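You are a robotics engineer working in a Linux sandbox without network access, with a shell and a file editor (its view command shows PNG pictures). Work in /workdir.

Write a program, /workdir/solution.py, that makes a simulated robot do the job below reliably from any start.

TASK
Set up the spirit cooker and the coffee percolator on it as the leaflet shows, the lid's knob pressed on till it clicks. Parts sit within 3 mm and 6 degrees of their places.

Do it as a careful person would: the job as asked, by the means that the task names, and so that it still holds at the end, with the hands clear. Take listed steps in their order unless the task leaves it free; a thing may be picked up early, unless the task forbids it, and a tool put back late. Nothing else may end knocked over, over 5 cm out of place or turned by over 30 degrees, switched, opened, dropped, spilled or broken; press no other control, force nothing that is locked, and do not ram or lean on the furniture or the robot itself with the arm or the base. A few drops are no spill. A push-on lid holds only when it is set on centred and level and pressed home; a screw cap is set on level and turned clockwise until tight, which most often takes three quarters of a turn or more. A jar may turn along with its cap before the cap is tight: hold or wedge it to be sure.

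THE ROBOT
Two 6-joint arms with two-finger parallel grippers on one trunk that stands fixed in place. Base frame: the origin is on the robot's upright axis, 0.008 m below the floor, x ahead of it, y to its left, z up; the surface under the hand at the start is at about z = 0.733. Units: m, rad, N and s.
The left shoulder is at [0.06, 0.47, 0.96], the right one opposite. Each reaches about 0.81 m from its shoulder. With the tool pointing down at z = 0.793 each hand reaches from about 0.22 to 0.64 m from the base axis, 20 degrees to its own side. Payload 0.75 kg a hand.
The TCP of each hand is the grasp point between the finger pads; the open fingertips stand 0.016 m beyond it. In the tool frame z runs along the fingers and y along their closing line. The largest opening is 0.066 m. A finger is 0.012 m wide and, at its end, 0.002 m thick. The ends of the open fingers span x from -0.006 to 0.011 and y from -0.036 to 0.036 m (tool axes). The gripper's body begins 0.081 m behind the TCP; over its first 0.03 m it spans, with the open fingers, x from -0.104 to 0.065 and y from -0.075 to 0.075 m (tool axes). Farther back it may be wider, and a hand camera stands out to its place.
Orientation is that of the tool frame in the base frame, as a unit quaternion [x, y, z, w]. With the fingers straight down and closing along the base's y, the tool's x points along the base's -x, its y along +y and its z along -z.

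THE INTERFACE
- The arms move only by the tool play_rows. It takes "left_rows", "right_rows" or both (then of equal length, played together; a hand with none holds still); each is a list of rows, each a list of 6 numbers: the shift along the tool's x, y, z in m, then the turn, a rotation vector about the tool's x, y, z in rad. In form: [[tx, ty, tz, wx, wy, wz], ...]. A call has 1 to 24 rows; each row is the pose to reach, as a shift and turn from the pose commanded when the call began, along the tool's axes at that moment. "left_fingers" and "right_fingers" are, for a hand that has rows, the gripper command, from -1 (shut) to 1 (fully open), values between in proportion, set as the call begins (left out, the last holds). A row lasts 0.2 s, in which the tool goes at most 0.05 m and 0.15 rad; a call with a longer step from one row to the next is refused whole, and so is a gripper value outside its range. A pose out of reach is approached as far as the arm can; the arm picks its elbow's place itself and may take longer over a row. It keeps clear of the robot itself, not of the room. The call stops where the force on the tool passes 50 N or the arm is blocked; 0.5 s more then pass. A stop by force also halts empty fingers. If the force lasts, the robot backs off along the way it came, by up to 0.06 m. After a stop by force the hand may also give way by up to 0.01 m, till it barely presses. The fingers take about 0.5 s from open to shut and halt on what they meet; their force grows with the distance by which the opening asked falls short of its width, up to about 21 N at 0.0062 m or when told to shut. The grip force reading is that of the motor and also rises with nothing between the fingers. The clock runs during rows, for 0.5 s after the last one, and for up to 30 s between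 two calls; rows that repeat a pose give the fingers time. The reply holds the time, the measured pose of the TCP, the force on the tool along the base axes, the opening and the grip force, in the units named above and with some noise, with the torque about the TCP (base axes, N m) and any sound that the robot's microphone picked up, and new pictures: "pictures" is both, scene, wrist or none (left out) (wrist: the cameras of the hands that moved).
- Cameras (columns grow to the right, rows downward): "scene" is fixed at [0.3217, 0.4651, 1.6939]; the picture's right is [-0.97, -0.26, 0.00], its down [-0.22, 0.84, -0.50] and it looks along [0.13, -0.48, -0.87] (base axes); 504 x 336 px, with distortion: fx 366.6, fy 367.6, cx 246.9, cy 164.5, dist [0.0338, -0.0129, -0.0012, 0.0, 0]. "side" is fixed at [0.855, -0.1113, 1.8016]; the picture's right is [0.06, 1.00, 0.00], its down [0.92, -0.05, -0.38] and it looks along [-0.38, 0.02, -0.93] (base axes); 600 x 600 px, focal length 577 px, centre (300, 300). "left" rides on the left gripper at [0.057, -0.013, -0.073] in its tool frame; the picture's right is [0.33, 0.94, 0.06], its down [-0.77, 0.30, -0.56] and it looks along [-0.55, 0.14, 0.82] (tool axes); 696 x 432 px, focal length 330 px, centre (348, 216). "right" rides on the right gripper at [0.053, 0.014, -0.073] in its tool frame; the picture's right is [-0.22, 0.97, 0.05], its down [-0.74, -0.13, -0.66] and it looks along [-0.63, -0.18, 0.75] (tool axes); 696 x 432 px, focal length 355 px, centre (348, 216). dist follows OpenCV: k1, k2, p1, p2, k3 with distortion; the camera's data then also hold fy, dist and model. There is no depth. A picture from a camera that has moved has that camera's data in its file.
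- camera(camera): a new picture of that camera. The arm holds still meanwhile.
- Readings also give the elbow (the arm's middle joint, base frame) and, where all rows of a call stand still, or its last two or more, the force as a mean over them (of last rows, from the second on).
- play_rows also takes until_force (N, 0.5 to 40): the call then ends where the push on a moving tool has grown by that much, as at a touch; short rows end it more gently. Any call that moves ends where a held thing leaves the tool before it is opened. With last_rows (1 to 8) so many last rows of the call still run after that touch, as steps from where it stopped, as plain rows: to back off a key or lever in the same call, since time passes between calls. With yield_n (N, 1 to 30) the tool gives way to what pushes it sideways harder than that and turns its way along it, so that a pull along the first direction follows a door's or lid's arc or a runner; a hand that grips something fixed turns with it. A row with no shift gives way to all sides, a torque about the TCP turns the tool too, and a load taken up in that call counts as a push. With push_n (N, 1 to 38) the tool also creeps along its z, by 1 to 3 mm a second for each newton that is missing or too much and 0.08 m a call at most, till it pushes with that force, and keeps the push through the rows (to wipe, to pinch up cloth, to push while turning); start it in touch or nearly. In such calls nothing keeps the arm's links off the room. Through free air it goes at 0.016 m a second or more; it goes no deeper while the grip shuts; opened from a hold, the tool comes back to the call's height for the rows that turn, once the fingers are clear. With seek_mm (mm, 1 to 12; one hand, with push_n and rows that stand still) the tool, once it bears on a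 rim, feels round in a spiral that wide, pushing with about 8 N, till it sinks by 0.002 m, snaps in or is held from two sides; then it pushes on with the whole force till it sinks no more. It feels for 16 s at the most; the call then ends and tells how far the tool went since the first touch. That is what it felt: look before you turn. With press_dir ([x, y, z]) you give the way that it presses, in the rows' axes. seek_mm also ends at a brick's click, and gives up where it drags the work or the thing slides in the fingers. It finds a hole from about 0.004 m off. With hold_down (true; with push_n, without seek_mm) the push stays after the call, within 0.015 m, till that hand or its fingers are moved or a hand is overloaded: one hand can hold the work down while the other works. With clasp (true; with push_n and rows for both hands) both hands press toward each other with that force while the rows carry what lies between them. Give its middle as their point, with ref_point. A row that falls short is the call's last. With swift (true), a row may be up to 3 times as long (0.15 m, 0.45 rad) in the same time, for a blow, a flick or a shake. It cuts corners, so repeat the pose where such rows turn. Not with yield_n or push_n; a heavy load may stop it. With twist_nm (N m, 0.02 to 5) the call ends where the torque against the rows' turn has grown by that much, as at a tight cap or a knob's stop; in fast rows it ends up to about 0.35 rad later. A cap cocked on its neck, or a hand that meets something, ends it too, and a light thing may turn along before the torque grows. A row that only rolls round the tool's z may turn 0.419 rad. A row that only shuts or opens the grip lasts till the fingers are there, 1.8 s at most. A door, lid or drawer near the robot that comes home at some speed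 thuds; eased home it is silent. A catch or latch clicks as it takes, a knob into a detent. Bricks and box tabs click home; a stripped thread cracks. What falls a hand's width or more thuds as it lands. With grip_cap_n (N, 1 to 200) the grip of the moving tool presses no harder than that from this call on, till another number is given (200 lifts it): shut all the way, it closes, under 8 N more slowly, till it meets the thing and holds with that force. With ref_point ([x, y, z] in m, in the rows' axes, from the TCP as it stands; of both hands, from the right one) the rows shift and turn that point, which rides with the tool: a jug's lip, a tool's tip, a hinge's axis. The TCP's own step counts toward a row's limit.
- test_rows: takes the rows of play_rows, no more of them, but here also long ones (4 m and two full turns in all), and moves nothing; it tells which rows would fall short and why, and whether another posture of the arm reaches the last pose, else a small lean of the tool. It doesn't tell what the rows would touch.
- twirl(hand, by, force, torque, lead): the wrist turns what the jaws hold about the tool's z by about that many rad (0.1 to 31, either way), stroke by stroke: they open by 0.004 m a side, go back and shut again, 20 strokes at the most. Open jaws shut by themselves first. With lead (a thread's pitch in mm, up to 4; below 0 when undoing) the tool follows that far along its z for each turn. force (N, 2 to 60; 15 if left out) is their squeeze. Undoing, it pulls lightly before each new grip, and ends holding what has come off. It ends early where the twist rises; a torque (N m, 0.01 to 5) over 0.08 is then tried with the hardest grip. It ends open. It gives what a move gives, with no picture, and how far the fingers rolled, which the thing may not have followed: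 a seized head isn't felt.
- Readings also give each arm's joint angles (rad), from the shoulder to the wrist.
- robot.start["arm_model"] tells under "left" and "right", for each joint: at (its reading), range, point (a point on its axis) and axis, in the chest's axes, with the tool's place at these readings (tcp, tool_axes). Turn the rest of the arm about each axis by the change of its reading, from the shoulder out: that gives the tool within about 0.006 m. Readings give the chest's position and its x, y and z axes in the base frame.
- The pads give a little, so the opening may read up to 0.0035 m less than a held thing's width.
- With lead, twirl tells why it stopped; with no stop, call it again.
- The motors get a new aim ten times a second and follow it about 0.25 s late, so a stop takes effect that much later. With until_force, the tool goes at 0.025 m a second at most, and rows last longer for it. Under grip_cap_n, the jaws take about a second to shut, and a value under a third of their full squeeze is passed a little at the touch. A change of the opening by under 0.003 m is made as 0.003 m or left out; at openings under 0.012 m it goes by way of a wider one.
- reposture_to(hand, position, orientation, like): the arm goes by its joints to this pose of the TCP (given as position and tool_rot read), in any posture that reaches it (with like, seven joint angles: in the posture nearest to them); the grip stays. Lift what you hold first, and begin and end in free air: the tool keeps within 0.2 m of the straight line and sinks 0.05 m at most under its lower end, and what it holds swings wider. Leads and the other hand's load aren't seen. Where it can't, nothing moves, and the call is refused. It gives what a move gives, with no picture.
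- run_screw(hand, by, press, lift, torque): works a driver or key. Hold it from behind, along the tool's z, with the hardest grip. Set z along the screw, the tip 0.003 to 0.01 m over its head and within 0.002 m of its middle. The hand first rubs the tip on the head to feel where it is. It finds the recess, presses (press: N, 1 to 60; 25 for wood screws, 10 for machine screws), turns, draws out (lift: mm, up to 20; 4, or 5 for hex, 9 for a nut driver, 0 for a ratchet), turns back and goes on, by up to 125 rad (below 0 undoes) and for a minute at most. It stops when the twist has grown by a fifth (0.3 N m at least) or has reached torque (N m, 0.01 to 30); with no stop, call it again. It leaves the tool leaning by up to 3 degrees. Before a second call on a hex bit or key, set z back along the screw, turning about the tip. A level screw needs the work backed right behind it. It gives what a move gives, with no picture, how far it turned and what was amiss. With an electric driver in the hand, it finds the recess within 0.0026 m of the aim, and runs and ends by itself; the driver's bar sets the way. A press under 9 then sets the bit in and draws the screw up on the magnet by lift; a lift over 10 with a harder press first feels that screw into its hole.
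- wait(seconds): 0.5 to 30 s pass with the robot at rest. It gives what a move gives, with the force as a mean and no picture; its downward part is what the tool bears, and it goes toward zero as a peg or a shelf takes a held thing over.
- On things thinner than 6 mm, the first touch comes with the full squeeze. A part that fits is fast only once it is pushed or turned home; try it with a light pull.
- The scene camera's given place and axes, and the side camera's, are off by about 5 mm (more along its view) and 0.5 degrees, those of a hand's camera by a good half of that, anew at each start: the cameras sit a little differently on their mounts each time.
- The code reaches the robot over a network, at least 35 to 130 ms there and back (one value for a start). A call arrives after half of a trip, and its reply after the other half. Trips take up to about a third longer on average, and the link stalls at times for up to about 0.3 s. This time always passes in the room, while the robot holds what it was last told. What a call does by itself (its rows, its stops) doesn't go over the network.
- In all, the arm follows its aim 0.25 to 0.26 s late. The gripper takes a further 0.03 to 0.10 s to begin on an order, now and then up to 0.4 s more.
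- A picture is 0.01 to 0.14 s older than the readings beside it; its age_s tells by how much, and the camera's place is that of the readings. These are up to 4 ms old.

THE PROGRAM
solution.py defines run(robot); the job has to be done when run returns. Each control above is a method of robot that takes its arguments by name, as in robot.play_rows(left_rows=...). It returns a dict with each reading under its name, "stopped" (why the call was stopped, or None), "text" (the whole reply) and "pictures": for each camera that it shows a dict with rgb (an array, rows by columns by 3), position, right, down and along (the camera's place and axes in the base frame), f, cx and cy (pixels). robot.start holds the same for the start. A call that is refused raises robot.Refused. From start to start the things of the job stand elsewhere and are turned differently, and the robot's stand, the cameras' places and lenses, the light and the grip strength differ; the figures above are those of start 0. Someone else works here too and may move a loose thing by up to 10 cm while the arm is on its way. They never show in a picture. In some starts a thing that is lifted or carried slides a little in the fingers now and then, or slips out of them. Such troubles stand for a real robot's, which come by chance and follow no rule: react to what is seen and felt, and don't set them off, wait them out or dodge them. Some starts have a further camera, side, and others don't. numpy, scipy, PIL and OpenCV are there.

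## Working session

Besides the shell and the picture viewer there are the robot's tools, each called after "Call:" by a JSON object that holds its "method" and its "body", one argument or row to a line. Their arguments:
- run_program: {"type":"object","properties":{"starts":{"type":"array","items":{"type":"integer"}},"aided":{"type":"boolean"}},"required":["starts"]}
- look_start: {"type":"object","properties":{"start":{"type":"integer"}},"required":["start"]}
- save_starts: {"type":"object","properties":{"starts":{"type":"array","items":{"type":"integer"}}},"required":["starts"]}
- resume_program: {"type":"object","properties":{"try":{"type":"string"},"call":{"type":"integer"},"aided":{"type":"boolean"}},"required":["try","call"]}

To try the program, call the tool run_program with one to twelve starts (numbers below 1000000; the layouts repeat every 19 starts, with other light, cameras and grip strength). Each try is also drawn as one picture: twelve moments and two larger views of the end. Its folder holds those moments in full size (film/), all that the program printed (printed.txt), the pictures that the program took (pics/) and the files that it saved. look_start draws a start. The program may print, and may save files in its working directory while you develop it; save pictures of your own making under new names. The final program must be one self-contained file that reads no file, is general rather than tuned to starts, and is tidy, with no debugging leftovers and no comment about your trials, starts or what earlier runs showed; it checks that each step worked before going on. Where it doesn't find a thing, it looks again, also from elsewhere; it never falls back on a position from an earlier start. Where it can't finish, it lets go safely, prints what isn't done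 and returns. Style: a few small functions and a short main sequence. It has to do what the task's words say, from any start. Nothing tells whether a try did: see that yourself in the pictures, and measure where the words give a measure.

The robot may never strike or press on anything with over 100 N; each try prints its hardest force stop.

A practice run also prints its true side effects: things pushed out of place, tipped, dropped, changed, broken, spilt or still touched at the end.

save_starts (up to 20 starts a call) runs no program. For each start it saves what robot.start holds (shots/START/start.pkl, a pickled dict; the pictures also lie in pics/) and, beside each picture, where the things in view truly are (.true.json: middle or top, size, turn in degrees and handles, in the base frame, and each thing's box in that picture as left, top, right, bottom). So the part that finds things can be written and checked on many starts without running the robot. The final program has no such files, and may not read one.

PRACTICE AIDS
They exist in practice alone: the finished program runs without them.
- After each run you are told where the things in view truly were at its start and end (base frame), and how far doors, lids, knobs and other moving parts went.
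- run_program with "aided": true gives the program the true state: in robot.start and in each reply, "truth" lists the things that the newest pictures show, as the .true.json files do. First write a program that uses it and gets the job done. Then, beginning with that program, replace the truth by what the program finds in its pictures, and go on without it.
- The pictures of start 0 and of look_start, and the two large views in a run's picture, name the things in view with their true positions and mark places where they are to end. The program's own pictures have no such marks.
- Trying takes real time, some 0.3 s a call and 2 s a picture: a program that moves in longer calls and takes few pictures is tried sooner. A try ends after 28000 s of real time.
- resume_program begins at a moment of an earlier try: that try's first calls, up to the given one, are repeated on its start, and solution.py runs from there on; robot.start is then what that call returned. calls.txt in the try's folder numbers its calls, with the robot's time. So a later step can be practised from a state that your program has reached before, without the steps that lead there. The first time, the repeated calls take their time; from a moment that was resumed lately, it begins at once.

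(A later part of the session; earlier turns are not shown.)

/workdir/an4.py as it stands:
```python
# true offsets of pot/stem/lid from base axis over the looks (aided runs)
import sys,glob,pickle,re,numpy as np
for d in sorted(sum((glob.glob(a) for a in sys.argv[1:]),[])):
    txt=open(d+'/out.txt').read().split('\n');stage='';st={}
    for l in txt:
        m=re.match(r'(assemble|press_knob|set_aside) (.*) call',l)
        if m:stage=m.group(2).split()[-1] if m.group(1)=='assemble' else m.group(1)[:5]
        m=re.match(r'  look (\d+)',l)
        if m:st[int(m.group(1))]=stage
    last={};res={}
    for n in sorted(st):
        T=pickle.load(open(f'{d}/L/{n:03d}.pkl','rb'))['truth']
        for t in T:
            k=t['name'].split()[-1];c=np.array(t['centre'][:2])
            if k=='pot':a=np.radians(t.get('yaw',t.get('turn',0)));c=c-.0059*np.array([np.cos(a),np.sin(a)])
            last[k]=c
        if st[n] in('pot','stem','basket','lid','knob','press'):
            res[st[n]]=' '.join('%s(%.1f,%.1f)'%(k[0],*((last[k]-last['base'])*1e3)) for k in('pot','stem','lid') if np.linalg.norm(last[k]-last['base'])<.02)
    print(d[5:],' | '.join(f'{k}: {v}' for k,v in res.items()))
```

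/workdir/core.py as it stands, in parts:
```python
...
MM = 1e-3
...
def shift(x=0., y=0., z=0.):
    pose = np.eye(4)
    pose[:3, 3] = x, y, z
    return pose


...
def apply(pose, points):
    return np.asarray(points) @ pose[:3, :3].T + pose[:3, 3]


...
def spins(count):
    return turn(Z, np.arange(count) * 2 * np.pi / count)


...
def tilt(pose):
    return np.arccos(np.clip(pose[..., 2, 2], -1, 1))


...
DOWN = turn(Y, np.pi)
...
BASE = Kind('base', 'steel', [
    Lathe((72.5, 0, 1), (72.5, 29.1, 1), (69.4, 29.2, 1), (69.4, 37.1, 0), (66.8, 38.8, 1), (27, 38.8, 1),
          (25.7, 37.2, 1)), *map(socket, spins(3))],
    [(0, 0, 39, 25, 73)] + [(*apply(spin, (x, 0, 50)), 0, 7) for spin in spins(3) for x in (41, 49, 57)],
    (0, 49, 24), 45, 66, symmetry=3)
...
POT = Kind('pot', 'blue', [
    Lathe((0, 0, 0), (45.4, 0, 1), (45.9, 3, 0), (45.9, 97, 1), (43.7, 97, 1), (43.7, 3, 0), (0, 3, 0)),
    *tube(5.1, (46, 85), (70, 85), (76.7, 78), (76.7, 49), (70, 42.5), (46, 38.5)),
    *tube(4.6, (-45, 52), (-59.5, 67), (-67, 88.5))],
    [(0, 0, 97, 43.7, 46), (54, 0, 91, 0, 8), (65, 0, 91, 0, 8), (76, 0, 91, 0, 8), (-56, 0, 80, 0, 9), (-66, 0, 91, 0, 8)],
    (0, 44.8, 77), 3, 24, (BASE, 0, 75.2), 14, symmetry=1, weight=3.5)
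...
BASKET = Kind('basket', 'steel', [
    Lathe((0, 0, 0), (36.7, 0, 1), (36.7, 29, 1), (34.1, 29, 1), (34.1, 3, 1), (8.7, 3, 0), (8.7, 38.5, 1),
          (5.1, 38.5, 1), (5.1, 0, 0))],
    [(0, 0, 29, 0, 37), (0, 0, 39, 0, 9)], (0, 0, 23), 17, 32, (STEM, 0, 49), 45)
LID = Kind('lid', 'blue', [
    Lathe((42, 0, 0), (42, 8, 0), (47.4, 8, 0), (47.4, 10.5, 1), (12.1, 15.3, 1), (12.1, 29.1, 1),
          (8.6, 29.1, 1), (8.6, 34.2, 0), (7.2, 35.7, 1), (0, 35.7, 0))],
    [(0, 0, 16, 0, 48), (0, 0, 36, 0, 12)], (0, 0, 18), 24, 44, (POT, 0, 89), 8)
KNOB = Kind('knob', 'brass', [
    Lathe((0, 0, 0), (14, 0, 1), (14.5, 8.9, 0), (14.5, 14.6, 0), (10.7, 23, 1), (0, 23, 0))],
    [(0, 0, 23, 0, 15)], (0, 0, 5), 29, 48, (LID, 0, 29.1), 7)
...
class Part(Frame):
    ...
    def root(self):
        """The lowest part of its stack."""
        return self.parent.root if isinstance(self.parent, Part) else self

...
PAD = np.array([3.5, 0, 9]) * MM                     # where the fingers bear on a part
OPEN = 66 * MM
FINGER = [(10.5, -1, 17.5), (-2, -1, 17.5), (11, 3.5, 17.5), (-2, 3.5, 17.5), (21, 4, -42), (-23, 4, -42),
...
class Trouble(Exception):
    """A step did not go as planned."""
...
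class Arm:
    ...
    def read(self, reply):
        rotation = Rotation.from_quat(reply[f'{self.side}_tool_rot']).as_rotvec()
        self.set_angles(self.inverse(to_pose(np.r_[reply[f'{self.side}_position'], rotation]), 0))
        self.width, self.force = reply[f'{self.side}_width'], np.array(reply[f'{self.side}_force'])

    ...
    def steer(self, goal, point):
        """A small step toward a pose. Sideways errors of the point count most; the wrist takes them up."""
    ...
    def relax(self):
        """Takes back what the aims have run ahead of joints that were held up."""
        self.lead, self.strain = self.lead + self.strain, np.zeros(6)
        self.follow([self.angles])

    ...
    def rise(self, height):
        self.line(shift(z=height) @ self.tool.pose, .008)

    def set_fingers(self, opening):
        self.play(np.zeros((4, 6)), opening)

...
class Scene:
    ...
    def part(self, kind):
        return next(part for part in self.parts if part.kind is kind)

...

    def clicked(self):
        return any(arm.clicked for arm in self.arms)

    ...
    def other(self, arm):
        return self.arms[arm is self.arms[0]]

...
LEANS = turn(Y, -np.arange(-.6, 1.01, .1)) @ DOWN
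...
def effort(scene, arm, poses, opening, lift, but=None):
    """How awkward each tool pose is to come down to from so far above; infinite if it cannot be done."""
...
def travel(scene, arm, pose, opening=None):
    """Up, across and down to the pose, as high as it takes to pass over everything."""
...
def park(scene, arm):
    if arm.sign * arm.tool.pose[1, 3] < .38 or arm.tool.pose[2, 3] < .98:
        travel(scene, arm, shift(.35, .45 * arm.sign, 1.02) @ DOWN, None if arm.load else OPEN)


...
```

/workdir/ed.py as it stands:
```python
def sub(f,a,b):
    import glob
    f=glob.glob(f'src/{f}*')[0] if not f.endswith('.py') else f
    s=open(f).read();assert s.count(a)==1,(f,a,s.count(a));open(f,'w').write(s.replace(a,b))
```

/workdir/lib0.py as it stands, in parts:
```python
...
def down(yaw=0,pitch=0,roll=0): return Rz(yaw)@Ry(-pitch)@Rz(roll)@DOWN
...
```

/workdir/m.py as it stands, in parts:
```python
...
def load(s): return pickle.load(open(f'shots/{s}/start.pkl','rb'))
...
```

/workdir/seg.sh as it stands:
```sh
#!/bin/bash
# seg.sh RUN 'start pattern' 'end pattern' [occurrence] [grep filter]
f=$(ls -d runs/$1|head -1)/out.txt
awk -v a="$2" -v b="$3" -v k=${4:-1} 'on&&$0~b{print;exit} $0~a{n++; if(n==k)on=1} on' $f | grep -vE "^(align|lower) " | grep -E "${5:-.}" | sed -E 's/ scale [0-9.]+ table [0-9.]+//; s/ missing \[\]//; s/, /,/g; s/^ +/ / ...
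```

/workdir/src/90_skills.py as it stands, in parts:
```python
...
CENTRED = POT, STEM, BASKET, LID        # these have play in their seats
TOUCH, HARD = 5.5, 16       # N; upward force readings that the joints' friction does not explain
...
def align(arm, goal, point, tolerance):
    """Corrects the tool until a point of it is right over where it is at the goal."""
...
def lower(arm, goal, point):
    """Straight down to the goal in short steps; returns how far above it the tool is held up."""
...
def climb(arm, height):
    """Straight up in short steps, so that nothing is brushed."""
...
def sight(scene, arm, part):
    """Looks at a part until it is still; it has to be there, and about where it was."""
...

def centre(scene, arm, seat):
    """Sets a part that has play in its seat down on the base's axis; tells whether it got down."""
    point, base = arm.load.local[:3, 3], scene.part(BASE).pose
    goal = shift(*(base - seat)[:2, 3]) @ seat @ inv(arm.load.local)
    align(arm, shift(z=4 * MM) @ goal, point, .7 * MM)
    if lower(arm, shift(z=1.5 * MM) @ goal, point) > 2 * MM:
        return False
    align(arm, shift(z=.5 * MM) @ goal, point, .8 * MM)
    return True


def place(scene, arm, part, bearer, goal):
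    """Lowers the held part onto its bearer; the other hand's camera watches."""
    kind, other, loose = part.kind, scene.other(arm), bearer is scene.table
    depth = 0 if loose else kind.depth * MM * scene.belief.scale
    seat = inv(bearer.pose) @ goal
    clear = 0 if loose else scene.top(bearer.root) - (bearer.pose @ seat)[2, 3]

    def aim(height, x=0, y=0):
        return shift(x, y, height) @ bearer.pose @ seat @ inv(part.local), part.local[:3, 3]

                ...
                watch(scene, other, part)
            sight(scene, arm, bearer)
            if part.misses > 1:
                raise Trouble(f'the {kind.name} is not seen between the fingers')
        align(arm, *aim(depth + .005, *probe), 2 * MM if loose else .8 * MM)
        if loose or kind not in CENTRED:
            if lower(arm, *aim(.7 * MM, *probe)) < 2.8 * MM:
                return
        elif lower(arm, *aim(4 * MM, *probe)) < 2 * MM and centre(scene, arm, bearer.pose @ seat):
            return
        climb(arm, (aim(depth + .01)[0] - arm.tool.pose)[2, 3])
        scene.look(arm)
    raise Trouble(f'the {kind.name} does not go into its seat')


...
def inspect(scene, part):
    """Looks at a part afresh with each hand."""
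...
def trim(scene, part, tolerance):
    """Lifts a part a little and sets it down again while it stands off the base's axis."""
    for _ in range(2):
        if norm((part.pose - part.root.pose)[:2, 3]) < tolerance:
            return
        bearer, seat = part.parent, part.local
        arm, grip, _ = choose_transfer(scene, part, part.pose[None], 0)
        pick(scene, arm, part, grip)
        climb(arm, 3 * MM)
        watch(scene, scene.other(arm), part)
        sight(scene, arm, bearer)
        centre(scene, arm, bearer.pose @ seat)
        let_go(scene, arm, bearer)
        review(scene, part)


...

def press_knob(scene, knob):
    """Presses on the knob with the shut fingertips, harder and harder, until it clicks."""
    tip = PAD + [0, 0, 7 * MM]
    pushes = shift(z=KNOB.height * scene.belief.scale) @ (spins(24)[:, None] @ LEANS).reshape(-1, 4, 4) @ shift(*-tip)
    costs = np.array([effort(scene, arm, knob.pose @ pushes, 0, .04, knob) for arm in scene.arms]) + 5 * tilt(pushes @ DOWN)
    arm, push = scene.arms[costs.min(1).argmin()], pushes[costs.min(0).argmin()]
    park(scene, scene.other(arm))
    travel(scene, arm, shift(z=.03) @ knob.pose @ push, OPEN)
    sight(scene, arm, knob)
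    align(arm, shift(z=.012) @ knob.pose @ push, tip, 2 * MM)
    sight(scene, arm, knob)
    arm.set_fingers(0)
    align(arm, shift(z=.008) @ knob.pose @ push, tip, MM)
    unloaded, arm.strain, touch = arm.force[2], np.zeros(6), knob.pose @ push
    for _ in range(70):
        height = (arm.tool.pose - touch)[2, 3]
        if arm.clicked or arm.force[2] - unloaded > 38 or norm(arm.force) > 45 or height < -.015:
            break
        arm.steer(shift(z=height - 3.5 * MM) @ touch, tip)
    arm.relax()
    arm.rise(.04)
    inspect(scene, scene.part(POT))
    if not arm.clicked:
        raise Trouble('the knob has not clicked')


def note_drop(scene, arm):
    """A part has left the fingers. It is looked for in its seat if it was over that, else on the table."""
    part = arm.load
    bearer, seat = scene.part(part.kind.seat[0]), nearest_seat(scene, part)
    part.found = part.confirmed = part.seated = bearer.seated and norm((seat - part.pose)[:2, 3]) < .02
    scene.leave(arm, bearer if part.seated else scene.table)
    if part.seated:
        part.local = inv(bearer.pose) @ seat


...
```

Call:
{"method": "run_program", "body": {
  "starts": [19,20,21,22,23,24,25,26,27,28,29,30],
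  "aided": true
}}

```text
start 19: the program ran to its end; ended at 1031 s after 942 calls; force stops 0; side effects: none; picture: runs/019_start19/film.png
truly, at the start (base frame, m): spirit cooker base middle [0.6, -0.064, 0.759], turned -32.0 degrees; brass spirit burner middle [0.416, 0.038, 0.755], turned -22.0 degrees; pot rest middle [0.423, 0.244, 0.766], turned 9.0 degrees; pot rest middle [0.414, 0.199, 0.766], turned -1.0 degrees; pot rest middle [0.417, 0.148, 0.766], turned -7.0 degrees; orange wind shield middle [0.621, 0.243, 0.766], turned -41.0 degrees; blue percolator pot middle [0.458, -0.283, 0.782], turned 153.0 degrees; percolator stem middle [0.728, -0.421, 0.778], turned 7.0 degrees; percolator basket middle [0.388, -0.44, 0.753], turned 11.0 degrees; percolator lid middle [0.517, -0.441, 0.751], turned -142.0 degrees; amber lid knob middle [0.418, -0.087, 0.745], turned -93.0 degrees
truly, at the end (base frame, m): spirit cooker base middle [0.424, 0.013, 0.759], turned -32.0 degrees; brass spirit burner middle [0.424, 0.013, 0.768], turned 10.0 degrees; pot rest middle [0.448, 0.051, 0.798], turned 59.0 degrees; pot rest middle [0.445, -0.026, 0.798], turned -62.0 degrees; pot rest middle [0.38, 0.014, 0.798], turned 178.0 degrees; orange wind shield middle [0.424, 0.012, 0.796], turned -56.0 degrees; blue percolator pot middle [0.43, 0.008, 0.859], turned -30.0 degrees; percolator stem middle [0.424, 0.013, 0.859], turned 69.0 degrees; percolator basket middle [0.424, 0.013, 0.883], turned 131.0 degrees; percolator lid middle [0.425, 0.01, 0.919], turned 129.0 degrees; amber lid knob middle [0.425, 0.01, 0.942], turned -157.0 degrees
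the pot does not sit right
the stem does not sit right

start 20: the program ran to its end; ended at 857 s after 718 calls; force stops 0; side effects: none; picture: runs/019_start20/film.png
truly, at the start (base frame, m): spirit cooker base middle [0.543, -0.134, 0.754], turned -56.0 degrees; brass spirit burner middle [0.316, -0.51, 0.75], turned -86.0 degrees; pot rest middle [0.285, 0.13, 0.762], turned 20.0 degrees; pot rest middle [0.31, 0.065, 0.762], turned 7.0 degrees; pot rest middle [0.296, 0.016, 0.762], turned -10.0 degrees; orange wind shield middle [0.525, -0.479, 0.762], turned -171.0 degrees; blue percolator pot middle [0.544, 0.165, 0.778], turned 58.0 degrees; percolator stem middle [0.35, -0.339, 0.773], turned 4.0 degrees; percolator basket middle [0.342, -0.086, 0.748], turned -49.0 degrees; percolator lid middle [0.445, -0.644, 0.747], turned -139.0 degrees; amber lid knob middle [0.477, -0.329, 0.74], turned -64.0 degrees
truly, at the end (base frame, m): spirit cooker base middle [0.396, -0.054, 0.754], turned -74.0 degrees; brass spirit burner middle [0.397, -0.053, 0.764], turned 4.0 degrees; pot rest middle [0.364, -0.023, 0.793], turned 137.0 degrees; pot rest middle [0.386, -0.097, 0.793], turned -104.0 degrees; pot rest middle [0.439, -0.041, 0.793], turned 16.0 degrees; orange wind shield middle [0.396, -0.055, 0.792], turned -137.0 degrees; blue percolator pot middle [0.401, -0.049, 0.855], turned 47.0 degrees; percolator stem middle [0.398, -0.053, 0.854], turned 23.0 degrees; percolator basket middle [0.398, -0.052, 0.878], turned 41.0 degrees; percolator lid middle [0.397, -0.053, 0.914], turned -47.0 degrees; amber lid knob middle [0.397, -0.053, 0.938], turned -35.0 degrees

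start 21: the program ran to its end; ended at 888 s after 737 calls; force stops 0; side effects: none; picture: runs/019_start21/film.png
truly, at the start (base frame, m): spirit cooker base middle [0.534, -0.02, 0.744], turned -159.0 degrees; brass spirit burner middle [0.435, 0.434, 0.74], turned -101.0 degrees; pot rest middle [0.32, 0.311, 0.751], turned 12.0 degrees; pot rest middle [0.331, 0.283, 0.751], turned 6.0 degrees; pot rest middle [0.322, 0.262, 0.751], turned 6.0 degrees; orange wind shield middle [0.51, 0.247, 0.751], turned -61.0 degrees; blue percolator pot middle [0.64, -0.208, 0.766], turned -105.0 degrees; percolator stem middle [0.485, -0.243, 0.762], turned -134.0 degrees; percolator basket middle [0.353, -0.041, 0.738], turned -127.0 degrees; percolator lid middle [0.684, -0.381, 0.737], turned 48.0 degrees; amber lid knob middle [0.364, 0.14, 0.73], turned 101.0 degrees
truly, at the end (base frame, m): spirit cooker base middle [0.36, 0.004, 0.744], turned -163.0 degrees; brass spirit burner middle [0.359, 0.005, 0.753], turned -112.0 degrees; pot rest middle [0.372, -0.036, 0.781], turned -73.0 degrees; pot rest middle [0.318, 0.013, 0.781], turned 167.0 degrees; pot rest middle [0.389, 0.035, 0.781], turned 47.0 degrees; orange wind shield middle [0.36, 0.005, 0.779], turned -24.0 degrees; blue percolator pot middle [0.363, -0.001, 0.839], turned -46.0 degrees; percolator stem middle [0.359, 0.005, 0.839], turned -104.0 degrees; percolator basket middle [0.358, 0.005, 0.862], turned -113.0 degrees; percolator lid middle [0.36, 0.003, 0.896], turned 51.0 degrees; amber lid knob middle [0.36, 0.003, 0.918], turned -140.0 degrees

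start 22: the program ran to its end; ended at 795 s after 656 calls; force stops 0; side effects: none; picture: runs/019_start22/film.png
truly, at the start (base frame, m): spirit cooker base middle [0.548, -0.121, 0.753], turned -4.0 degrees; brass spirit burner middle [0.397, -0.463, 0.749], turned 136.0 degrees; pot rest middle [0.287, 0.185, 0.76], turned -8.0 degrees; pot rest middle [0.287, 0.146, 0.76], turned -2.0 degrees; pot rest middle [0.288, 0.078, 0.76], turned 3.0 degrees; orange wind shield middle [0.564, -0.46, 0.76], turned -56.0 degrees; blue percolator pot middle [0.578, 0.114, 0.775], turned 35.0 degrees; percolator stem middle [0.326, -0.25, 0.771], turned 61.0 degrees; percolator basket middle [0.361, -0.071, 0.747], turned 37.0 degrees; percolator lid middle [0.476, -0.305, 0.746], turned -22.0 degrees; amber lid knob middle [0.276, 0.033, 0.739], turned 38.0 degrees
truly, at the end (base frame, m): spirit cooker base middle [0.358, -0.04, 0.753], turned -30.0 degrees; brass spirit burner middle [0.358, -0.039, 0.762], turned -158.0 degrees; pot rest middle [0.379, -0.003, 0.79], turned 59.0 degrees; pot rest middle [0.316, -0.039, 0.79], turned 180.0 degrees; pot rest middle [0.378, -0.077, 0.79], turned -60.0 degrees; orange wind shield middle [0.358, -0.04, 0.788], turned -83.0 degrees; blue percolator pot middle [0.362, -0.042, 0.849], turned -32.0 degrees; percolator stem middle [0.355, -0.04, 0.848], turned 70.0 degrees; percolator basket middle [0.355, -0.04, 0.871], turned 170.0 degrees; percolator lid middle [0.356, -0.039, 0.906], turned 11.0 degrees; amber lid knob middle [0.356, -0.039, 0.928], turned 145.0 degrees
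the left arm was stopped: stopped in row 4 (left hand): the held thing left the tool; the commanded pose is now the measured one

start 23: the program ran to its end; ended at 827 s after 723 calls; force stops 0; side effects: none; picture: runs/019_start23/film.png
truly, at the start (base frame, m): spirit cooker base middle [0.475, -0.078, 0.754], turned 54.0 degrees; brass spirit burner middle [0.311, -0.188, 0.75], turned 88.0 degrees; pot rest middle [0.356, 0.257, 0.762], turned 0.0 degrees; pot rest middle [0.353, 0.206, 0.762], turned -14.0 degrees; pot rest middle [0.346, 0.169, 0.762], turned -5.0 degrees; orange wind shield middle [0.543, -0.291, 0.762], turned 89.0 degrees; blue percolator pot middle [0.533, 0.106, 0.778], turned 9.0 degrees; percolator stem middle [0.337, -0.297, 0.773], turned -119.0 degrees; percolator basket middle [0.365, -0.39, 0.748], turned -73.0 degrees; percolator lid middle [0.417, -0.552, 0.747], turned -58.0 degrees; amber lid knob middle [0.322, -0.036, 0.74], turned 54.0 degrees
truly, at the end (base frame, m): spirit cooker base middle [0.349, 0.0, 0.754], turned 62.0 degrees; brass spirit burner middle [0.349, -0.001, 0.764], turned 58.0 degrees; pot rest middle [0.351, -0.044, 0.793], turned -87.0 degrees; pot rest middle [0.386, 0.024, 0.793], turned 32.0 degrees; pot rest middle [0.31, 0.02, 0.793], turned 153.0 degrees; orange wind shield middle [0.348, 0.0, 0.791], turned -179.0 degrees; blue percolator pot middle [0.352, 0.006, 0.854], turned 62.0 degrees; percolator stem middle [0.348, -0.001, 0.854], turned -119.0 degrees; percolator basket middle [0.349, -0.001, 0.878], turned 36.0 degrees; percolator lid middle [0.35, 0.0, 0.914], turned 9.0 degrees; amber lid knob middle [0.35, 0.0, 0.937], turned 52.0 degrees

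start 24: the program ran to its end; ended at 956 s after 806 calls; force stops 0; side effects: none; picture: runs/019_start24/film.png
truly, at the start (base frame, m): spirit cooker base middle [0.508, -0.029, 0.755], turned 110.0 degrees; brass spirit burner middle [0.273, 0.093, 0.751], turned 62.0 degrees; pot rest middle [0.296, 0.238, 0.762], turned -8.0 degrees; pot rest middle [0.286, 0.204, 0.762], turned 0.0 degrees; pot rest middle [0.293, 0.182, 0.762], turned 0.0 degrees; orange wind shield middle [0.472, 0.197, 0.762], turned 28.0 degrees; blue percolator pot middle [0.514, -0.221, 0.777], turned -172.0 degrees; percolator stem middle [0.365, -0.115, 0.773], turned 91.0 degrees; percolator basket middle [0.355, -0.45, 0.749], turned -91.0 degrees; percolator lid middle [0.479, -0.418, 0.748], turned 8.0 degrees; amber lid knob middle [0.351, -0.197, 0.741], turned -15.0 degrees
truly, at the end (base frame, m): spirit cooker base middle [0.316, -0.037, 0.755], turned 89.0 degrees; brass spirit burner middle [0.316, -0.036, 0.764], turned 66.0 degrees; pot rest middle [0.273, -0.036, 0.792], turned 180.0 degrees; pot rest middle [0.337, 0.0, 0.792], turned 59.0 degrees; pot rest middle [0.336, -0.074, 0.792], turned -61.0 degrees; orange wind shield middle [0.315, -0.037, 0.79], turned -81.0 degrees; blue percolator pot middle [0.311, -0.04, 0.85], turned -150.0 degrees; percolator stem middle [0.316, -0.036, 0.85], turned 98.0 degrees; percolator basket middle [0.316, -0.037, 0.873], turned 76.0 degrees; percolator lid middle [0.316, -0.036, 0.907], turned 60.0 degrees; amber lid knob middle [0.316, -0.036, 0.929], turned 15.0 degrees
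the knob is not where it was

start 25: the program ran to its end; ended at 843 s after 658 calls; force stops 0; side effects: none; picture: runs/019_start25/film.png
truly, at the start (base frame, m): spirit cooker base middle [0.494, 0.011, 0.742], turned 158.0 degrees; brass spirit burner middle [0.324, 0.116, 0.738], turned 142.0 degrees; pot rest middle [0.321, 0.29, 0.749], turned 13.0 degrees; pot rest middle [0.33, 0.219, 0.749], turned 17.0 degrees; pot rest middle [0.344, 0.174, 0.749], turned 4.0 degrees; orange wind shield middle [0.497, 0.299, 0.749], turned -160.0 degrees; blue percolator pot middle [0.588, -0.161, 0.764], turned 4.0 degrees; percolator stem middle [0.45, -0.226, 0.76], turned -63.0 degrees; percolator basket middle [0.55, -0.363, 0.736], turned 112.0 degrees; percolator lid middle [0.385, -0.439, 0.735], turned 75.0 degrees; amber lid knob middle [0.366, -0.042, 0.729], turned -65.0 degrees
truly, at the end (base frame, m): spirit cooker base middle [0.353, -0.014, 0.742], turned 177.0 degrees; brass spirit burner middle [0.354, -0.015, 0.751], turned -155.0 degrees; pot rest middle [0.391, 0.005, 0.779], turned 28.0 degrees; pot rest middle [0.352, -0.056, 0.779], turned -93.0 degrees; pot rest middle [0.318, 0.009, 0.779], turned 148.0 degrees; orange wind shield middle [0.353, -0.014, 0.777], turned -158.0 degrees; blue percolator pot middle [0.357, -0.009, 0.836], turned 58.0 degrees; percolator stem middle [0.355, -0.012, 0.836], turned -39.0 degrees; percolator basket middle [0.355, -0.012, 0.859], turned 161.0 degrees; percolator lid middle [0.355, -0.014, 0.893], turned 120.0 degrees; amber lid knob middle [0.355, -0.014, 0.915], turned -81.0 degrees
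the knob is not where it was

start 26: the program ran to its end; ended at 725 s after 609 calls; force stops 0; side effects: none; picture: runs/019_start26/film.png
truly, at the start (base frame, m): spirit cooker base middle [0.51, 0.015, 0.746], turned 103.0 degrees; brass spirit burner middle [0.294, 0.07, 0.742], turned 7.0 degrees; pot rest middle [0.285, 0.269, 0.753], turned 6.0 degrees; pot rest middle [0.288, 0.241, 0.753], turned -4.0 degrees; pot rest middle [0.294, 0.175, 0.753], turned 6.0 degrees; orange wind shield middle [0.524, 0.2, 0.753], turned 85.0 degrees; blue percolator pot middle [0.566, -0.225, 0.769], turned 50.0 degrees; percolator stem middle [0.393, -0.211, 0.765], turned 39.0 degrees; percolator basket middle [0.363, -0.321, 0.74], turned 166.0 degrees; percolator lid middle [0.383, -0.477, 0.738], turned 141.0 degrees; amber lid knob middle [0.234, 0.215, 0.732], turned -124.0 degrees
truly, at the end (base frame, m): spirit cooker base middle [0.314, -0.056, 0.746], turned 74.0 degrees; brass spirit burner middle [0.314, -0.056, 0.755], turned 42.0 degrees; pot rest middle [0.271, -0.043, 0.785], turned 164.0 degrees; pot rest middle [0.345, -0.025, 0.785], turned 45.0 degrees; pot rest middle [0.325, -0.098, 0.785], turned -76.0 degrees; orange wind shield middle [0.314, -0.055, 0.783], turned 118.0 degrees; blue percolator pot middle [0.317, -0.049, 0.846], turned 75.0 degrees; percolator stem middle [0.314, -0.055, 0.846], turned 50.0 degrees; percolator basket middle [0.314, -0.055, 0.87], turned 117.0 degrees; percolator lid middle [0.314, -0.054, 0.906], turned -160.0 degrees; amber lid knob middle [0.314, -0.054, 0.929], turned 40.0 degrees
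the burner is not where it was

start 27: the program ran to its end; ended at 767 s after 663 calls; force stops 0; side effects: none; picture: runs/019_start27/film.png
truly, at the start (base frame, m): spirit cooker base middle [0.541, -0.061, 0.759], turned 81.0 degrees; brass spirit burner middle [0.362, -0.065, 0.755], turned 41.0 degrees; pot rest middle [0.386, 0.214, 0.766], turned -5.0 degrees; pot rest middle [0.394, 0.171, 0.766], turned 14.0 degrees; pot rest middle [0.395, 0.122, 0.766], turned 8.0 degrees; orange wind shield middle [0.608, -0.309, 0.766], turned -46.0 degrees; blue percolator pot middle [0.392, -0.331, 0.781], turned -70.0 degrees; percolator stem middle [0.589, 0.143, 0.777], turned 32.0 degrees; percolator basket middle [0.401, -0.523, 0.753], turned -136.0 degrees; percolator lid middle [0.628, -0.493, 0.752], turned 52.0 degrees; amber lid knob middle [0.387, -0.164, 0.745], turned 69.0 degrees
truly, at the end (base frame, m): spirit cooker base middle [0.386, -0.021, 0.759], turned 87.0 degrees; brass spirit burner middle [0.387, -0.021, 0.768], turned 62.0 degrees; pot rest middle [0.406, -0.059, 0.796], turned -63.0 degrees; pot rest middle [0.409, 0.014, 0.796], turned 57.0 degrees; pot rest middle [0.345, -0.019, 0.796], turned 178.0 degrees; orange wind shield middle [0.387, -0.022, 0.794], turned -46.0 degrees; blue percolator pot middle [0.392, -0.024, 0.854], turned -33.0 degrees; percolator stem middle [0.386, -0.021, 0.854], turned 3.0 degrees; percolator basket middle [0.387, -0.021, 0.876], turned -53.0 degrees; percolator lid middle [0.386, -0.021, 0.911], turned 110.0 degrees; amber lid knob middle [0.386, -0.021, 0.933], turned -75.0 degrees

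start 28: the program ran to its end; ended at 816 s after 699 calls; force stops 0; side effects: none; picture: runs/019_start28/film.png
truly, at the start (base frame, m): spirit cooker base middle [0.532, -0.119, 0.745], turned -94.0 degrees; brass spirit burner middle [0.388, -0.05, 0.741], turned 29.0 degrees; pot rest middle [0.424, 0.163, 0.753], turned 5.0 degrees; pot rest middle [0.413, 0.124, 0.753], turned 0.0 degrees; pot rest middle [0.423, 0.067, 0.753], turned -7.0 degrees; orange wind shield middle [0.597, 0.129, 0.753], turned 64.0 degrees; blue percolator pot middle [0.577, -0.374, 0.769], turned 108.0 degrees; percolator stem middle [0.405, -0.315, 0.765], turned -18.0 degrees; percolator basket middle [0.382, -0.461, 0.739], turned -58.0 degrees; percolator lid middle [0.534, -0.642, 0.737], turned 152.0 degrees; amber lid knob middle [0.369, -0.218, 0.731], turned -106.0 degrees
truly, at the end (base frame, m): spirit cooker base middle [0.397, -0.071, 0.745], turned -148.0 degrees; brass spirit burner middle [0.397, -0.071, 0.755], turned 8.0 degrees; pot rest middle [0.418, -0.032, 0.785], turned 61.0 degrees; pot rest middle [0.352, -0.073, 0.785], turned -178.0 degrees; pot rest middle [0.421, -0.11, 0.785], turned -59.0 degrees; orange wind shield middle [0.397, -0.072, 0.783], turned 53.0 degrees; blue percolator pot middle [0.393, -0.074, 0.847], turned -148.0 degrees; percolator stem middle [0.397, -0.071, 0.847], turned 1.0 degrees; percolator basket middle [0.397, -0.071, 0.872], turned -19.0 degrees; percolator lid middle [0.397, -0.071, 0.908], turned -143.0 degrees; amber lid knob middle [0.397, -0.071, 0.932], turned -25.0 degrees
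the right arm was stopped: stopped in row 3 (right hand): the held thing left the tool; the commanded pose is now the measured one

start 29: the program ran to its end; ended at 797 s after 654 calls; force stops 0; side effects: none; picture: runs/019_start29/film.png
truly, at the start (base frame, m): spirit cooker base middle [0.565, -0.012, 0.745], turned -120.0 degrees; brass spirit burner middle [0.562, -0.41, 0.741], turned 70.0 degrees; pot rest middle [0.36, 0.326, 0.753], turned -12.0 degrees; pot rest middle [0.368, 0.243, 0.753], turned 4.0 degrees; pot rest middle [0.352, 0.199, 0.753], turned -13.0 degrees; orange wind shield middle [0.521, -0.27, 0.753], turned -123.0 degrees; blue percolator pot middle [0.645, 0.318, 0.769], turned 31.0 degrees; percolator stem middle [0.359, -0.225, 0.764], turned 81.0 degrees; percolator basket middle [0.372, -0.028, 0.739], turned 157.0 degrees; percolator lid middle [0.401, -0.411, 0.738], turned 162.0 degrees; amber lid knob middle [0.347, -0.107, 0.731], turned -65.0 degrees
truly, at the end (base frame, m): spirit cooker base middle [0.379, 0.023, 0.745], turned -106.0 degrees; brass spirit burner middle [0.379, 0.023, 0.755], turned 37.0 degrees; pot rest middle [0.421, 0.011, 0.784], turned -15.0 degrees; pot rest middle [0.368, 0.066, 0.784], turned 105.0 degrees; pot rest middle [0.347, -0.008, 0.784], turned -136.0 degrees; orange wind shield middle [0.379, 0.022, 0.782], turned -125.0 degrees; blue percolator pot middle [0.385, 0.024, 0.845], turned 15.0 degrees; percolator stem middle [0.379, 0.022, 0.845], turned -52.0 degrees; percolator basket middle [0.379, 0.022, 0.869], turned 123.0 degrees; percolator lid middle [0.38, 0.022, 0.905], turned 61.0 degrees; amber lid knob middle [0.38, 0.022, 0.928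], turned -97.0 degrees
the basket is not where it was

start 30: the program ran to its end; ended at 752 s after 667 calls; force stops 0; side effects: none; picture: runs/019_start30/film.png
truly, at the start (base frame, m): spirit cooker base middle [0.411, -0.102, 0.76], turned -84.0 degrees; brass spirit burner middle [0.376, 0.077, 0.756], turned -42.0 degrees; pot rest middle [0.322, 0.286, 0.767], turned 19.0 degrees; pot rest middle [0.332, 0.239, 0.767], turned -12.0 degrees; pot rest middle [0.345, 0.162, 0.767], turned 13.0 degrees; orange wind shield middle [0.544, 0.16, 0.767], turned -176.0 degrees; blue percolator pot middle [0.582, -0.229, 0.783], turned 82.0 degrees; percolator stem middle [0.39, -0.419, 0.779], turned -175.0 degrees; percolator basket middle [0.503, -0.369, 0.754], turned -96.0 degrees; percolator lid middle [0.622, -0.379, 0.752], turned -10.0 degrees; amber lid knob middle [0.411, 0.222, 0.746], turned -17.0 degrees
truly, at the end (base frame, m): spirit cooker base middle [0.374, -0.062, 0.76], turned -28.0 degrees; brass spirit burner middle [0.375, -0.062, 0.769], turned -11.0 degrees; pot rest middle [0.396, -0.023, 0.799], turned 62.0 degrees; pot rest middle [0.33, -0.064, 0.799], turned -178.0 degrees; pot rest middle [0.398, -0.1, 0.799], turned -58.0 degrees; orange wind shield middle [0.374, -0.062, 0.797], turned -154.0 degrees; blue percolator pot middle [0.37, -0.065, 0.86], turned -147.0 degrees; percolator stem middle [0.374, -0.062, 0.859], turned -141.0 degrees; percolator basket middle [0.374, -0.063, 0.884], turned -94.0 degrees; percolator lid middle [0.376, -0.062, 0.92], turned 22.0 degrees; amber lid knob middle [0.376, -0.062, 0.943], turned 108.0 degrees
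```

```bash
cd /workdir; cp -r src old/src019; grep -c "snap" runs/019*/out.txt | tr '\n' ' ' | sed 's/runs.019_start//g;s/.out.txt//g'; echo; python an4.py 'runs/019*' | sed -E 's/\| knob: [^|]*//; s/\.0//g'; for d in runs/019*; do echo -n "${d:14}: $(grep -E '^trim' -A1 $d/out.txt | grep choose_transfer | cut -d' ' -f2 | tr '\n' ' ')  "; done
```

```text
19:1 20:1 21:1 22:1 23:1 24:1 25:1 26:1 27:1 28:1 29:1 30:1 
019_start19 pot: p(-1.1,-0) | stem: p(0.9,-0) s(0,-1) | basket: p(0.9,-0) s(0,1) | lid: p(-0.1,-1.1) s(0,0) l(0,-2) | press: p(0.9,-2) s(0,0) l(1,-3)
019_start20 pot: p(0.1,-0.4) | stem: p(0.1,-0.4) s(0,-1) | basket: p(0.1,-0.4) s(1,0) | lid: p(1,0.7) s(2,1) l(1,0) | press: p(1,0.7) s(2,1) l(1,1)
019_start21 pot: p(0.9,-0.8) | stem: p(0.9,-0.8) s(0,0) | basket: p(-0.1,-0.8) s(0,0) | lid: p(-0.1,0.2) s(0,2) l(1,0) | press: p(-1.1,-0.8) s(-1,1) l(0,-1)
019_start22 pot: p(1,1.1) | stem: p(1,1.1) s(0,1) | basket: p(1,1.1) s(-1,0) | lid: p(-0,1.1) s(-1,0) l(0,1) | press: p(-1,1.1) s(-3,0) l(-2,1)
019_start23 pot: p(0.3,-0.3) | stem: p(0.3,-0.3) s(0,0) | basket: p(0.3,-0.3) s(-1,-1) | lid: p(0.3,-0.3) s(-1,-1) l(-1,-1) | press: p(0.2,0.8) s(-1,-1) l(1,0)
019_start24 pot: p(0.1,0.9) | stem: p(0.1,-0.1) s(0,0) | basket: p(0.1,-0.1) s(0,0) | lid: p(0.1,-0.1) s(0,0) l(0,0) | press: p(0.1,-0.1) s(0,1) l(0,1)
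019_start25 pot: p(-1.1,-1) | stem: p(-1.2,-1.9) s(0,-1) | basket: p(-1.2,-1.9) s(0,0) | lid: p(0.9,-0) s(2,2) l(1,0) | press: p(0.9,-0) s(2,2) l(2,0)
019_start26 pot: p(1.5,0.3) | stem: p(1.5,0.3) s(0,1) | basket: p(1.5,0.3) s(0,0) | lid: p(0.5,1.3) s(0,0) l(0,2) | press: p(1.5,1.3) s(0,1) l(0,2)
019_start27 pot: p(0.1,0.2) | stem: p(1.1,0.2) s(1,0) | basket: p(1.1,0.2) s(1,1) | lid: p(0.1,0.2) s(0,0) l(-1,1) | press: p(1.1,0.2) s(0,0) l(0,0)
019_start28 pot: p(1,0.1) | stem: p(1.1,-1) s(0,0) | basket: p(1.1,0) s(0,0) | lid: p(1.1,0) s(0,0) l(0,0) | press: p(1,0.1) s(0,0) l(0,0)
019_start29 pot: p(-0.7,0.4) | stem: p(0.3,1.4) s(-1,0) | basket: p(-0.7,0.5) s(-1,0) | lid: p(0.3,-0.5) s(-1,-1) l(0,-1) | press: p(0.3,-0.5) s(0,-1) l(1,-1)
019_start30 pot: p(2,0.1) | stem: p(2,0.1) s(1,1) | basket: p(2,0.1) s(0,0) | lid: p(0.9,0.2) s(0,0) l(1,0) | press: p(0.9,0.2) s(0,0) l(2,0)
19: pot   20: pot   21: lid   22:   23: pot   24:   25: lid   26:   27:   28:   29:   30:   
```

```bash
cd /workdir && ./seg.sh 019_start22 'press_knob' 'inspect' 1 '^   \. |=>' | tail -19 | cut -c1-90; ./seg.sh 019_start19 'press_knob' 'inspect' 1 '^   \. |=>' | tail -22| cut -c1-90; ./seg.sh 019_start25 'place (left|right) lid' 'let_go' 1 '^   \. |=>' | tail -21| cut -c1-90
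```

```text
 . 628 r 1 [359.1,-37.5,970.1] [-0.4,0.3,2.1] w 65.7 S-1.0
 . 629 r 1 [359.6,-37.7,966.8] [1.0,2.6,3.5] w 65.7 S-1.7
 => align [0.3,0.8,0.6] rot [1.0,-1.0,-1.0]
 . 631 r 4 [360.0,-38.5,966.3] [-2.6,-2.6,-0.1] w 0.0 S-0.1
 . 632 r 1 [360.0,-38.6,966.3] [0.7,0.8,2.0] w 0.0 S-1.0
 . 633 r 1 [360.3,-38.6,964.7] [0.7,3.5,3.5] w 0.0 S-1.6
 => align [0.9,-0.2,2.3] rot [2.0,3.0,-2.0]
 . 634 r 1 [359.8,-39.2,959.5] [1.9,2.6,3.4] w 0.0 S-1.6
 . 635 r 1 [360.0,-38.8,955.2] [2.2,5.0,6.5] w 0.0 S-3.3
 . 636 r 1 [360.1,-37.8,955.2] [3.4,4.4,13.0] w 0.0 S-6.7
 . 637 r 1 [360.2,-37.7,955.1] [5.4,6.3,16.1] w 0.0 S-8.2
 . 638 r 1 [360.2,-37.6,955.1] [0.9,-0.8,14.0] w 0.0 S-7.3
 . 639 r 1 [360.1,-37.7,955.1] [2.1,1.3,15.0] w 0.0 S-7.8
 . 640 r 1 [360.0,-38.1,955.0] [5.9,7.1,20.5] w 0.0 S-10.6
 . 641 r 1 [359.9,-38.0,955.0] [1.2,-0.2,19.0] w 0.0 S-10.1
 . 642 r 1 [359.7,-38.3,954.9] [-2.1,-4.2,19.6] w 0.0 S-10.5
 . 643 r 1 [359.8,-38.6,954.0] [7.2,6.7,26.2] w 0.0 S-13.6 heard: snap
 . 644 r 1 [359.6,-38.6,954.1] [5.1,6.5,13.1] w 0.0 S-6.8
 . 645 r 6 [357.9,-40.6,985.2] [-7.2,-9.8,-3.9] w 0.0 S1.6
 . 911 l 1 [420.1,12.9,973.9] [8.1,-9.5,2.3] w 0.0 S-1.0
 . 912 l 1 [421.3,12.3,973.7] [6.7,-9.2,3.7] w 0.0 S-1.8
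 . 913 l 1 [421.1,12.7,973.7] [3.8,-4.0,3.5] w 0.0 S-1.8
 . 914 l 1 [421.5,12.4,973.6] [4.5,-6.5,8.3] w 0.0 S-4.6
 . 915 l 1 [421.2,12.7,973.5] [-1.4,0.1,6.1] w 0.0 S-3.6
 . 916 l 1 [420.8,13.3,973.6] [-2.1,3.0,4.1] w 0.0 S-2.6
 . 917 l 1 [420.7,13.5,973.8] [0.6,0.1,3.3] w 0.0 S-1.8
 . 918 l 1 [420.9,13.1,973.7] [-0.5,2.1,5.6] w 0.0 S-3.2
 . 919 l 1 [421.2,12.8,973.5] [-5.0,7.5,4.8] w 0.0 S-3.0
 . 920 l 1 [421.2,11.9,973.5] [1.7,-2.1,13.0] w 0.0 S-7.3
 . 921 l 1 [421.4,11.6,973.5] [1.0,-1.4,14.0] w 0.0 S-7.9
 . 922 l 1 [421.1,12.3,973.3] [-5.6,6.5,12.5] w 0.0 S-7.5
 . 923 l 1 [421.5,11.8,973.3] [2.3,-1.8,19.9] w 0.0 S-11.3
 . 924 l 1 [420.8,12.6,972.8] [-5.5,4.9,14.8] w 0.0 S-8.8
 . 925 l 1 [421.0,12.2,972.8] [-0.7,0.5,18.6] w 0.0 S-10.7
 . 926 l 1 [421.0,12.1,972.7] [-5.6,6.0,19.2] w 0.0 S-11.4
 . 927 l 1 [421.2,12.1,972.5] [-1.9,1.8,21.3] w 0.0 S-12.4
 . 928 l 1 [420.9,12.3,972.4] [-5.0,6.2,21.5] w 0.0 S-12.8
 . 929 l 1 [421.0,12.3,972.4] [-5.1,6.2,23.8] w 0.0 S-14.0
 . 930 l 1 [421.4,12.3,972.2] [-0.3,0.4,25.1] w 0.0 S-14.5 heard: snap
 . 931 l 2 [421.6,11.6,972.5] [-0.9,1.8,3.5] w 0.0 S-2.1
 . 932 l 6 [420.2,13.1,1009.6] [-4.9,6.7,-3.6] w 0.0 S1.6
 . 491 r 6 [383.6,-440.2,913.0] [0.7,0.0,-4.7] w 25.2 S1.3
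 . 492 r 13 [354.4,-17.5,950.5] [-6.4,-8.8,-4.4] w 25.2 S2.4
 . 494 r 1 [352.8,-14.3,931.9] [1.0,2.0,0.9] w 25.2 S-0.4
 . 495 r 1 [351.3,-13.0,927.9] [5.7,7.9,-0.4] w 25.2 S0.1
 => align [-0.0,-0.4,-2.7] rot [10.0,19.0,3.0]
 . 496 l 11 [290.9,145.3,1068.5] [-3.5,4.3,-2.7] w 65.9 S0.6
 => align [0.1,-0.5,2.8] rot [9.0,20.0,9.0]
 . 499 r 1 [351.1,-12.4,924.8] [4.5,7.3,0.3] w 25.2 S-0.3
 . 500 r 1 [351.1,-12.7,918.2] [5.1,8.6,0.1] w 25.2 S-0.3
 . 501 r 1 [350.4,-13.3,911.1] [7.1,10.8,1.3] w 25.2 S-1.2
 => lower [-0.7,-0.5,-4.3] rot [3.0,14.0,-2.0]
 . 502 r 1 [351.3,-14.1,912.0] [-1.8,-1.5,-4.6] w 25.2 S2.4
 . 503 r 1 [351.5,-13.7,912.1] [2.7,5.6,-1.8] w 25.2 S0.9
 . 504 r 1 [352.4,-12.8,912.0] [4.2,6.9,-2.4] w 25.2 S1.0
 . 505 r 1 [352.8,-11.6,912.9] [5.6,10.2,-1.3] w 25.2 S0.3
 . 506 r 1 [352.9,-12.4,913.7] [2.1,2.4,-2.6] w 25.2 S1.1
 => align [0.5,0.2,-1.8] rot [-1.0,-1.0,-0.0]
 => lower [0.5,0.2,0.7] rot [-1.0,-1.0,-0.0]
 => align [0.5,0.2,1.7] rot [-1.0,-1.0,-0.0]
```

View /workdir/start0/pics/000_side.png

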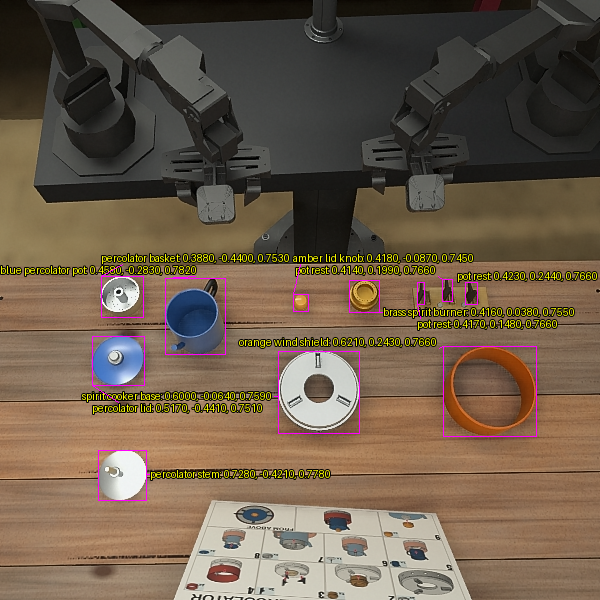

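```bash
cd /workdir && python - <<'E'
from ed import sub
s=open('src/90_skills.py').read();a=s.index('def centre(');b=s.index('def place(')
s=s[:a]+'''def centre(scene, arm, seat):
    """Brings a part that has play in its seat just down, on the base's axis; tells whether it got down."""
    point, arm.strain = arm.load.local[:3, 3], np.zeros(6)
    goal = shift(*-scene.off_axis(seat)) @ seat @ inv(arm.load.local)
    for count in range(16):
        *aside, gap = apply(arm.tool.pose, point) - apply(goal, point)
        near = norm(aside) < (.7 + .04 * count + .6 * (gap < MM)) * MM      # once down, it would drag its bearer along
        if (near and gap < 3 * MM) or arm.force[2] > HARD:
            break
        arm.steer(shift(z=gap - 2.5 * MM if near else np.clip(gap, 2.5 * MM, 6 * MM)) @ goal, point)
    if arm.force[2] > HARD:
        arm.relax()
    return gap < 3.5 * MM


'''+s[b:]
a=s.index('def press_knob(');b=s.index('def note_drop(')
s=s[:a]+'''def press(scene, arm, knob, push):
    """Bears on the knob, harder and harder until it has clicked, and eases the percolator onto the base's axis."""
    align(arm, shift(z=.008) @ knob.pose @ push, TIP, MM)
    unloaded = arm.force[2]
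    lower(arm, knob.pose @ push, TIP)
    aside = np.mean([scene.off_axis(scene.part(kind).pose) for kind in (POT, BASKET, LID)], 0)
    goal, arm.strain = shift(*-aside) @ arm.tool.pose, np.zeros(6)
    for _ in range(70):
        *aside, height = apply(arm.tool.pose, TIP) - apply(goal, TIP)
        force = arm.force[2] - unloaded
        enough = scene.clicked() and force > 6
        if (enough and norm(aside) < .6 * MM) or force > 38 or norm(arm.force) > 45 or height < -.015:
            break
        arm.steer(shift(z=height - 3.5 * MM * (not enough)) @ goal, TIP)
    arm.relax()
    climb(arm, .004)


def press_knob(scene, knob):
    """Presses the knob on with the shut fingertips."""
    pushes = shift(z=KNOB.height * scene.belief.scale) @ (spins(24)[:, None] @ LEANS).reshape(-1, 4, 4) @ shift(*-TIP)
    costs = np.array([effort(scene, arm, knob.pose @ pushes, 0, .04, knob) for arm in scene.arms]) + 5 * tilt(pushes @ DOWN)
    arm, push = scene.arms[costs.min(1).argmin()], pushes[costs.min(0).argmin()]
    for _ in range(3):
        park(scene, scene.other(arm))
        travel(scene, arm, shift(z=.03) @ knob.pose @ push, OPEN)
        sight(scene, arm, knob)
        align(arm, shift(z=.012) @ knob.pose @ push, TIP, 2 * MM)
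        sight(scene, arm, knob)
        arm.set_fingers(0)
        press(scene, arm, knob, push)
        arm.rise(.04)
        inspect(scene, scene.part(POT))
        if not scene.clicked():
            raise Trouble('the knob has not clicked')
        if all(norm(scene.off_axis(scene.part(kind).pose)) < 2.3 * MM for kind in CENTRED):
            return


'''+s[b:]
open('src/90_skills.py','w').write(s)
sub('90',"elif lower(arm, *aim(4 * MM, *probe)) < 2 * MM","elif lower(arm, *aim(5 * MM, *probe)) < 2 * MM")
sub('90',"if norm((part.pose - part.root.pose)[:2, 3]) < tolerance","if norm(scene.off_axis(part.pose)) < tolerance")
sub('60',"OPEN = 66","TIP = PAD + [0, 0, 7 * MM]\nOPEN = 66")
sub('70','''    def clicked(self''','''    def off_axis(self, pose):
        return (pose - self.part(BASE).pose)[:2, 3]

    def clicked(self''')
E
for r in 22 28; do grep -B4 -A3 "held thing" runs/019_start$r/out.txt | grep -vE "^(align|lower|TROU) " | cut -c1-100 | head -7; done; grep -E "MOVED" runs/019*/out.txt | sed 's/runs.019_start//; s/.out.txt: */ /' | awk '{d=$9; sub("deg","",d); if (d+0>4) print}' | cut -c1-120
```

```text
   . 351 453.8 l 4 [568.5, 151.0, 843.2] [0.9, -0.1, -7.2] w 4.6 S4.4
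choose_transfer pot call 351
 => left lean 0.60 0.0s
place left pot base call 351
   . 352 455.7 l 6 [566.8, 152.5, 936.4] [-0.2, 0.2, -0.6] w 0.0 S0.3 stopped in row 4 (left hand): 
TROUBLE in place the left arm was stopped: stopped in row 4 (left hand): the held thing left the too
TROUBLE in assemble the left arm was stopped: stopped in row 4 (left hand): the held thing left the 
   . 380 476.6 r 3 [539.4, -406.1, 846.0] [1.1, 0.2, -10.5] w 2.6 S5.0
choose_transfer pot call 380
 => right lean 0.00 0.0s
place right pot base call 380
   . 381 478.1 r 6 [541.6, -405.2, 902.2] [-5.3, 0.0, -1.6] w 0.0 S0.9 stopped in row 3 (right hand)
TROUBLE in place the right arm was stopped: stopped in row 3 (right hand): the held thing left the t
TROUBLE in assemble the right arm was stopped: stopped in row 3 (right hand): the held thing left th
28 pot6 ok 0.72/1387 MOVED step[-5.5, -1.0, -3.6] 4.1deg d[-4.0, -1.0, 2.0] tilt 2/3
29 rest3 ok 0.82/182 MOVED step[-0.4, 1.6, 0.0] 4.5deg d[1.0, 0.0, 0.0] tilt 0/0
```

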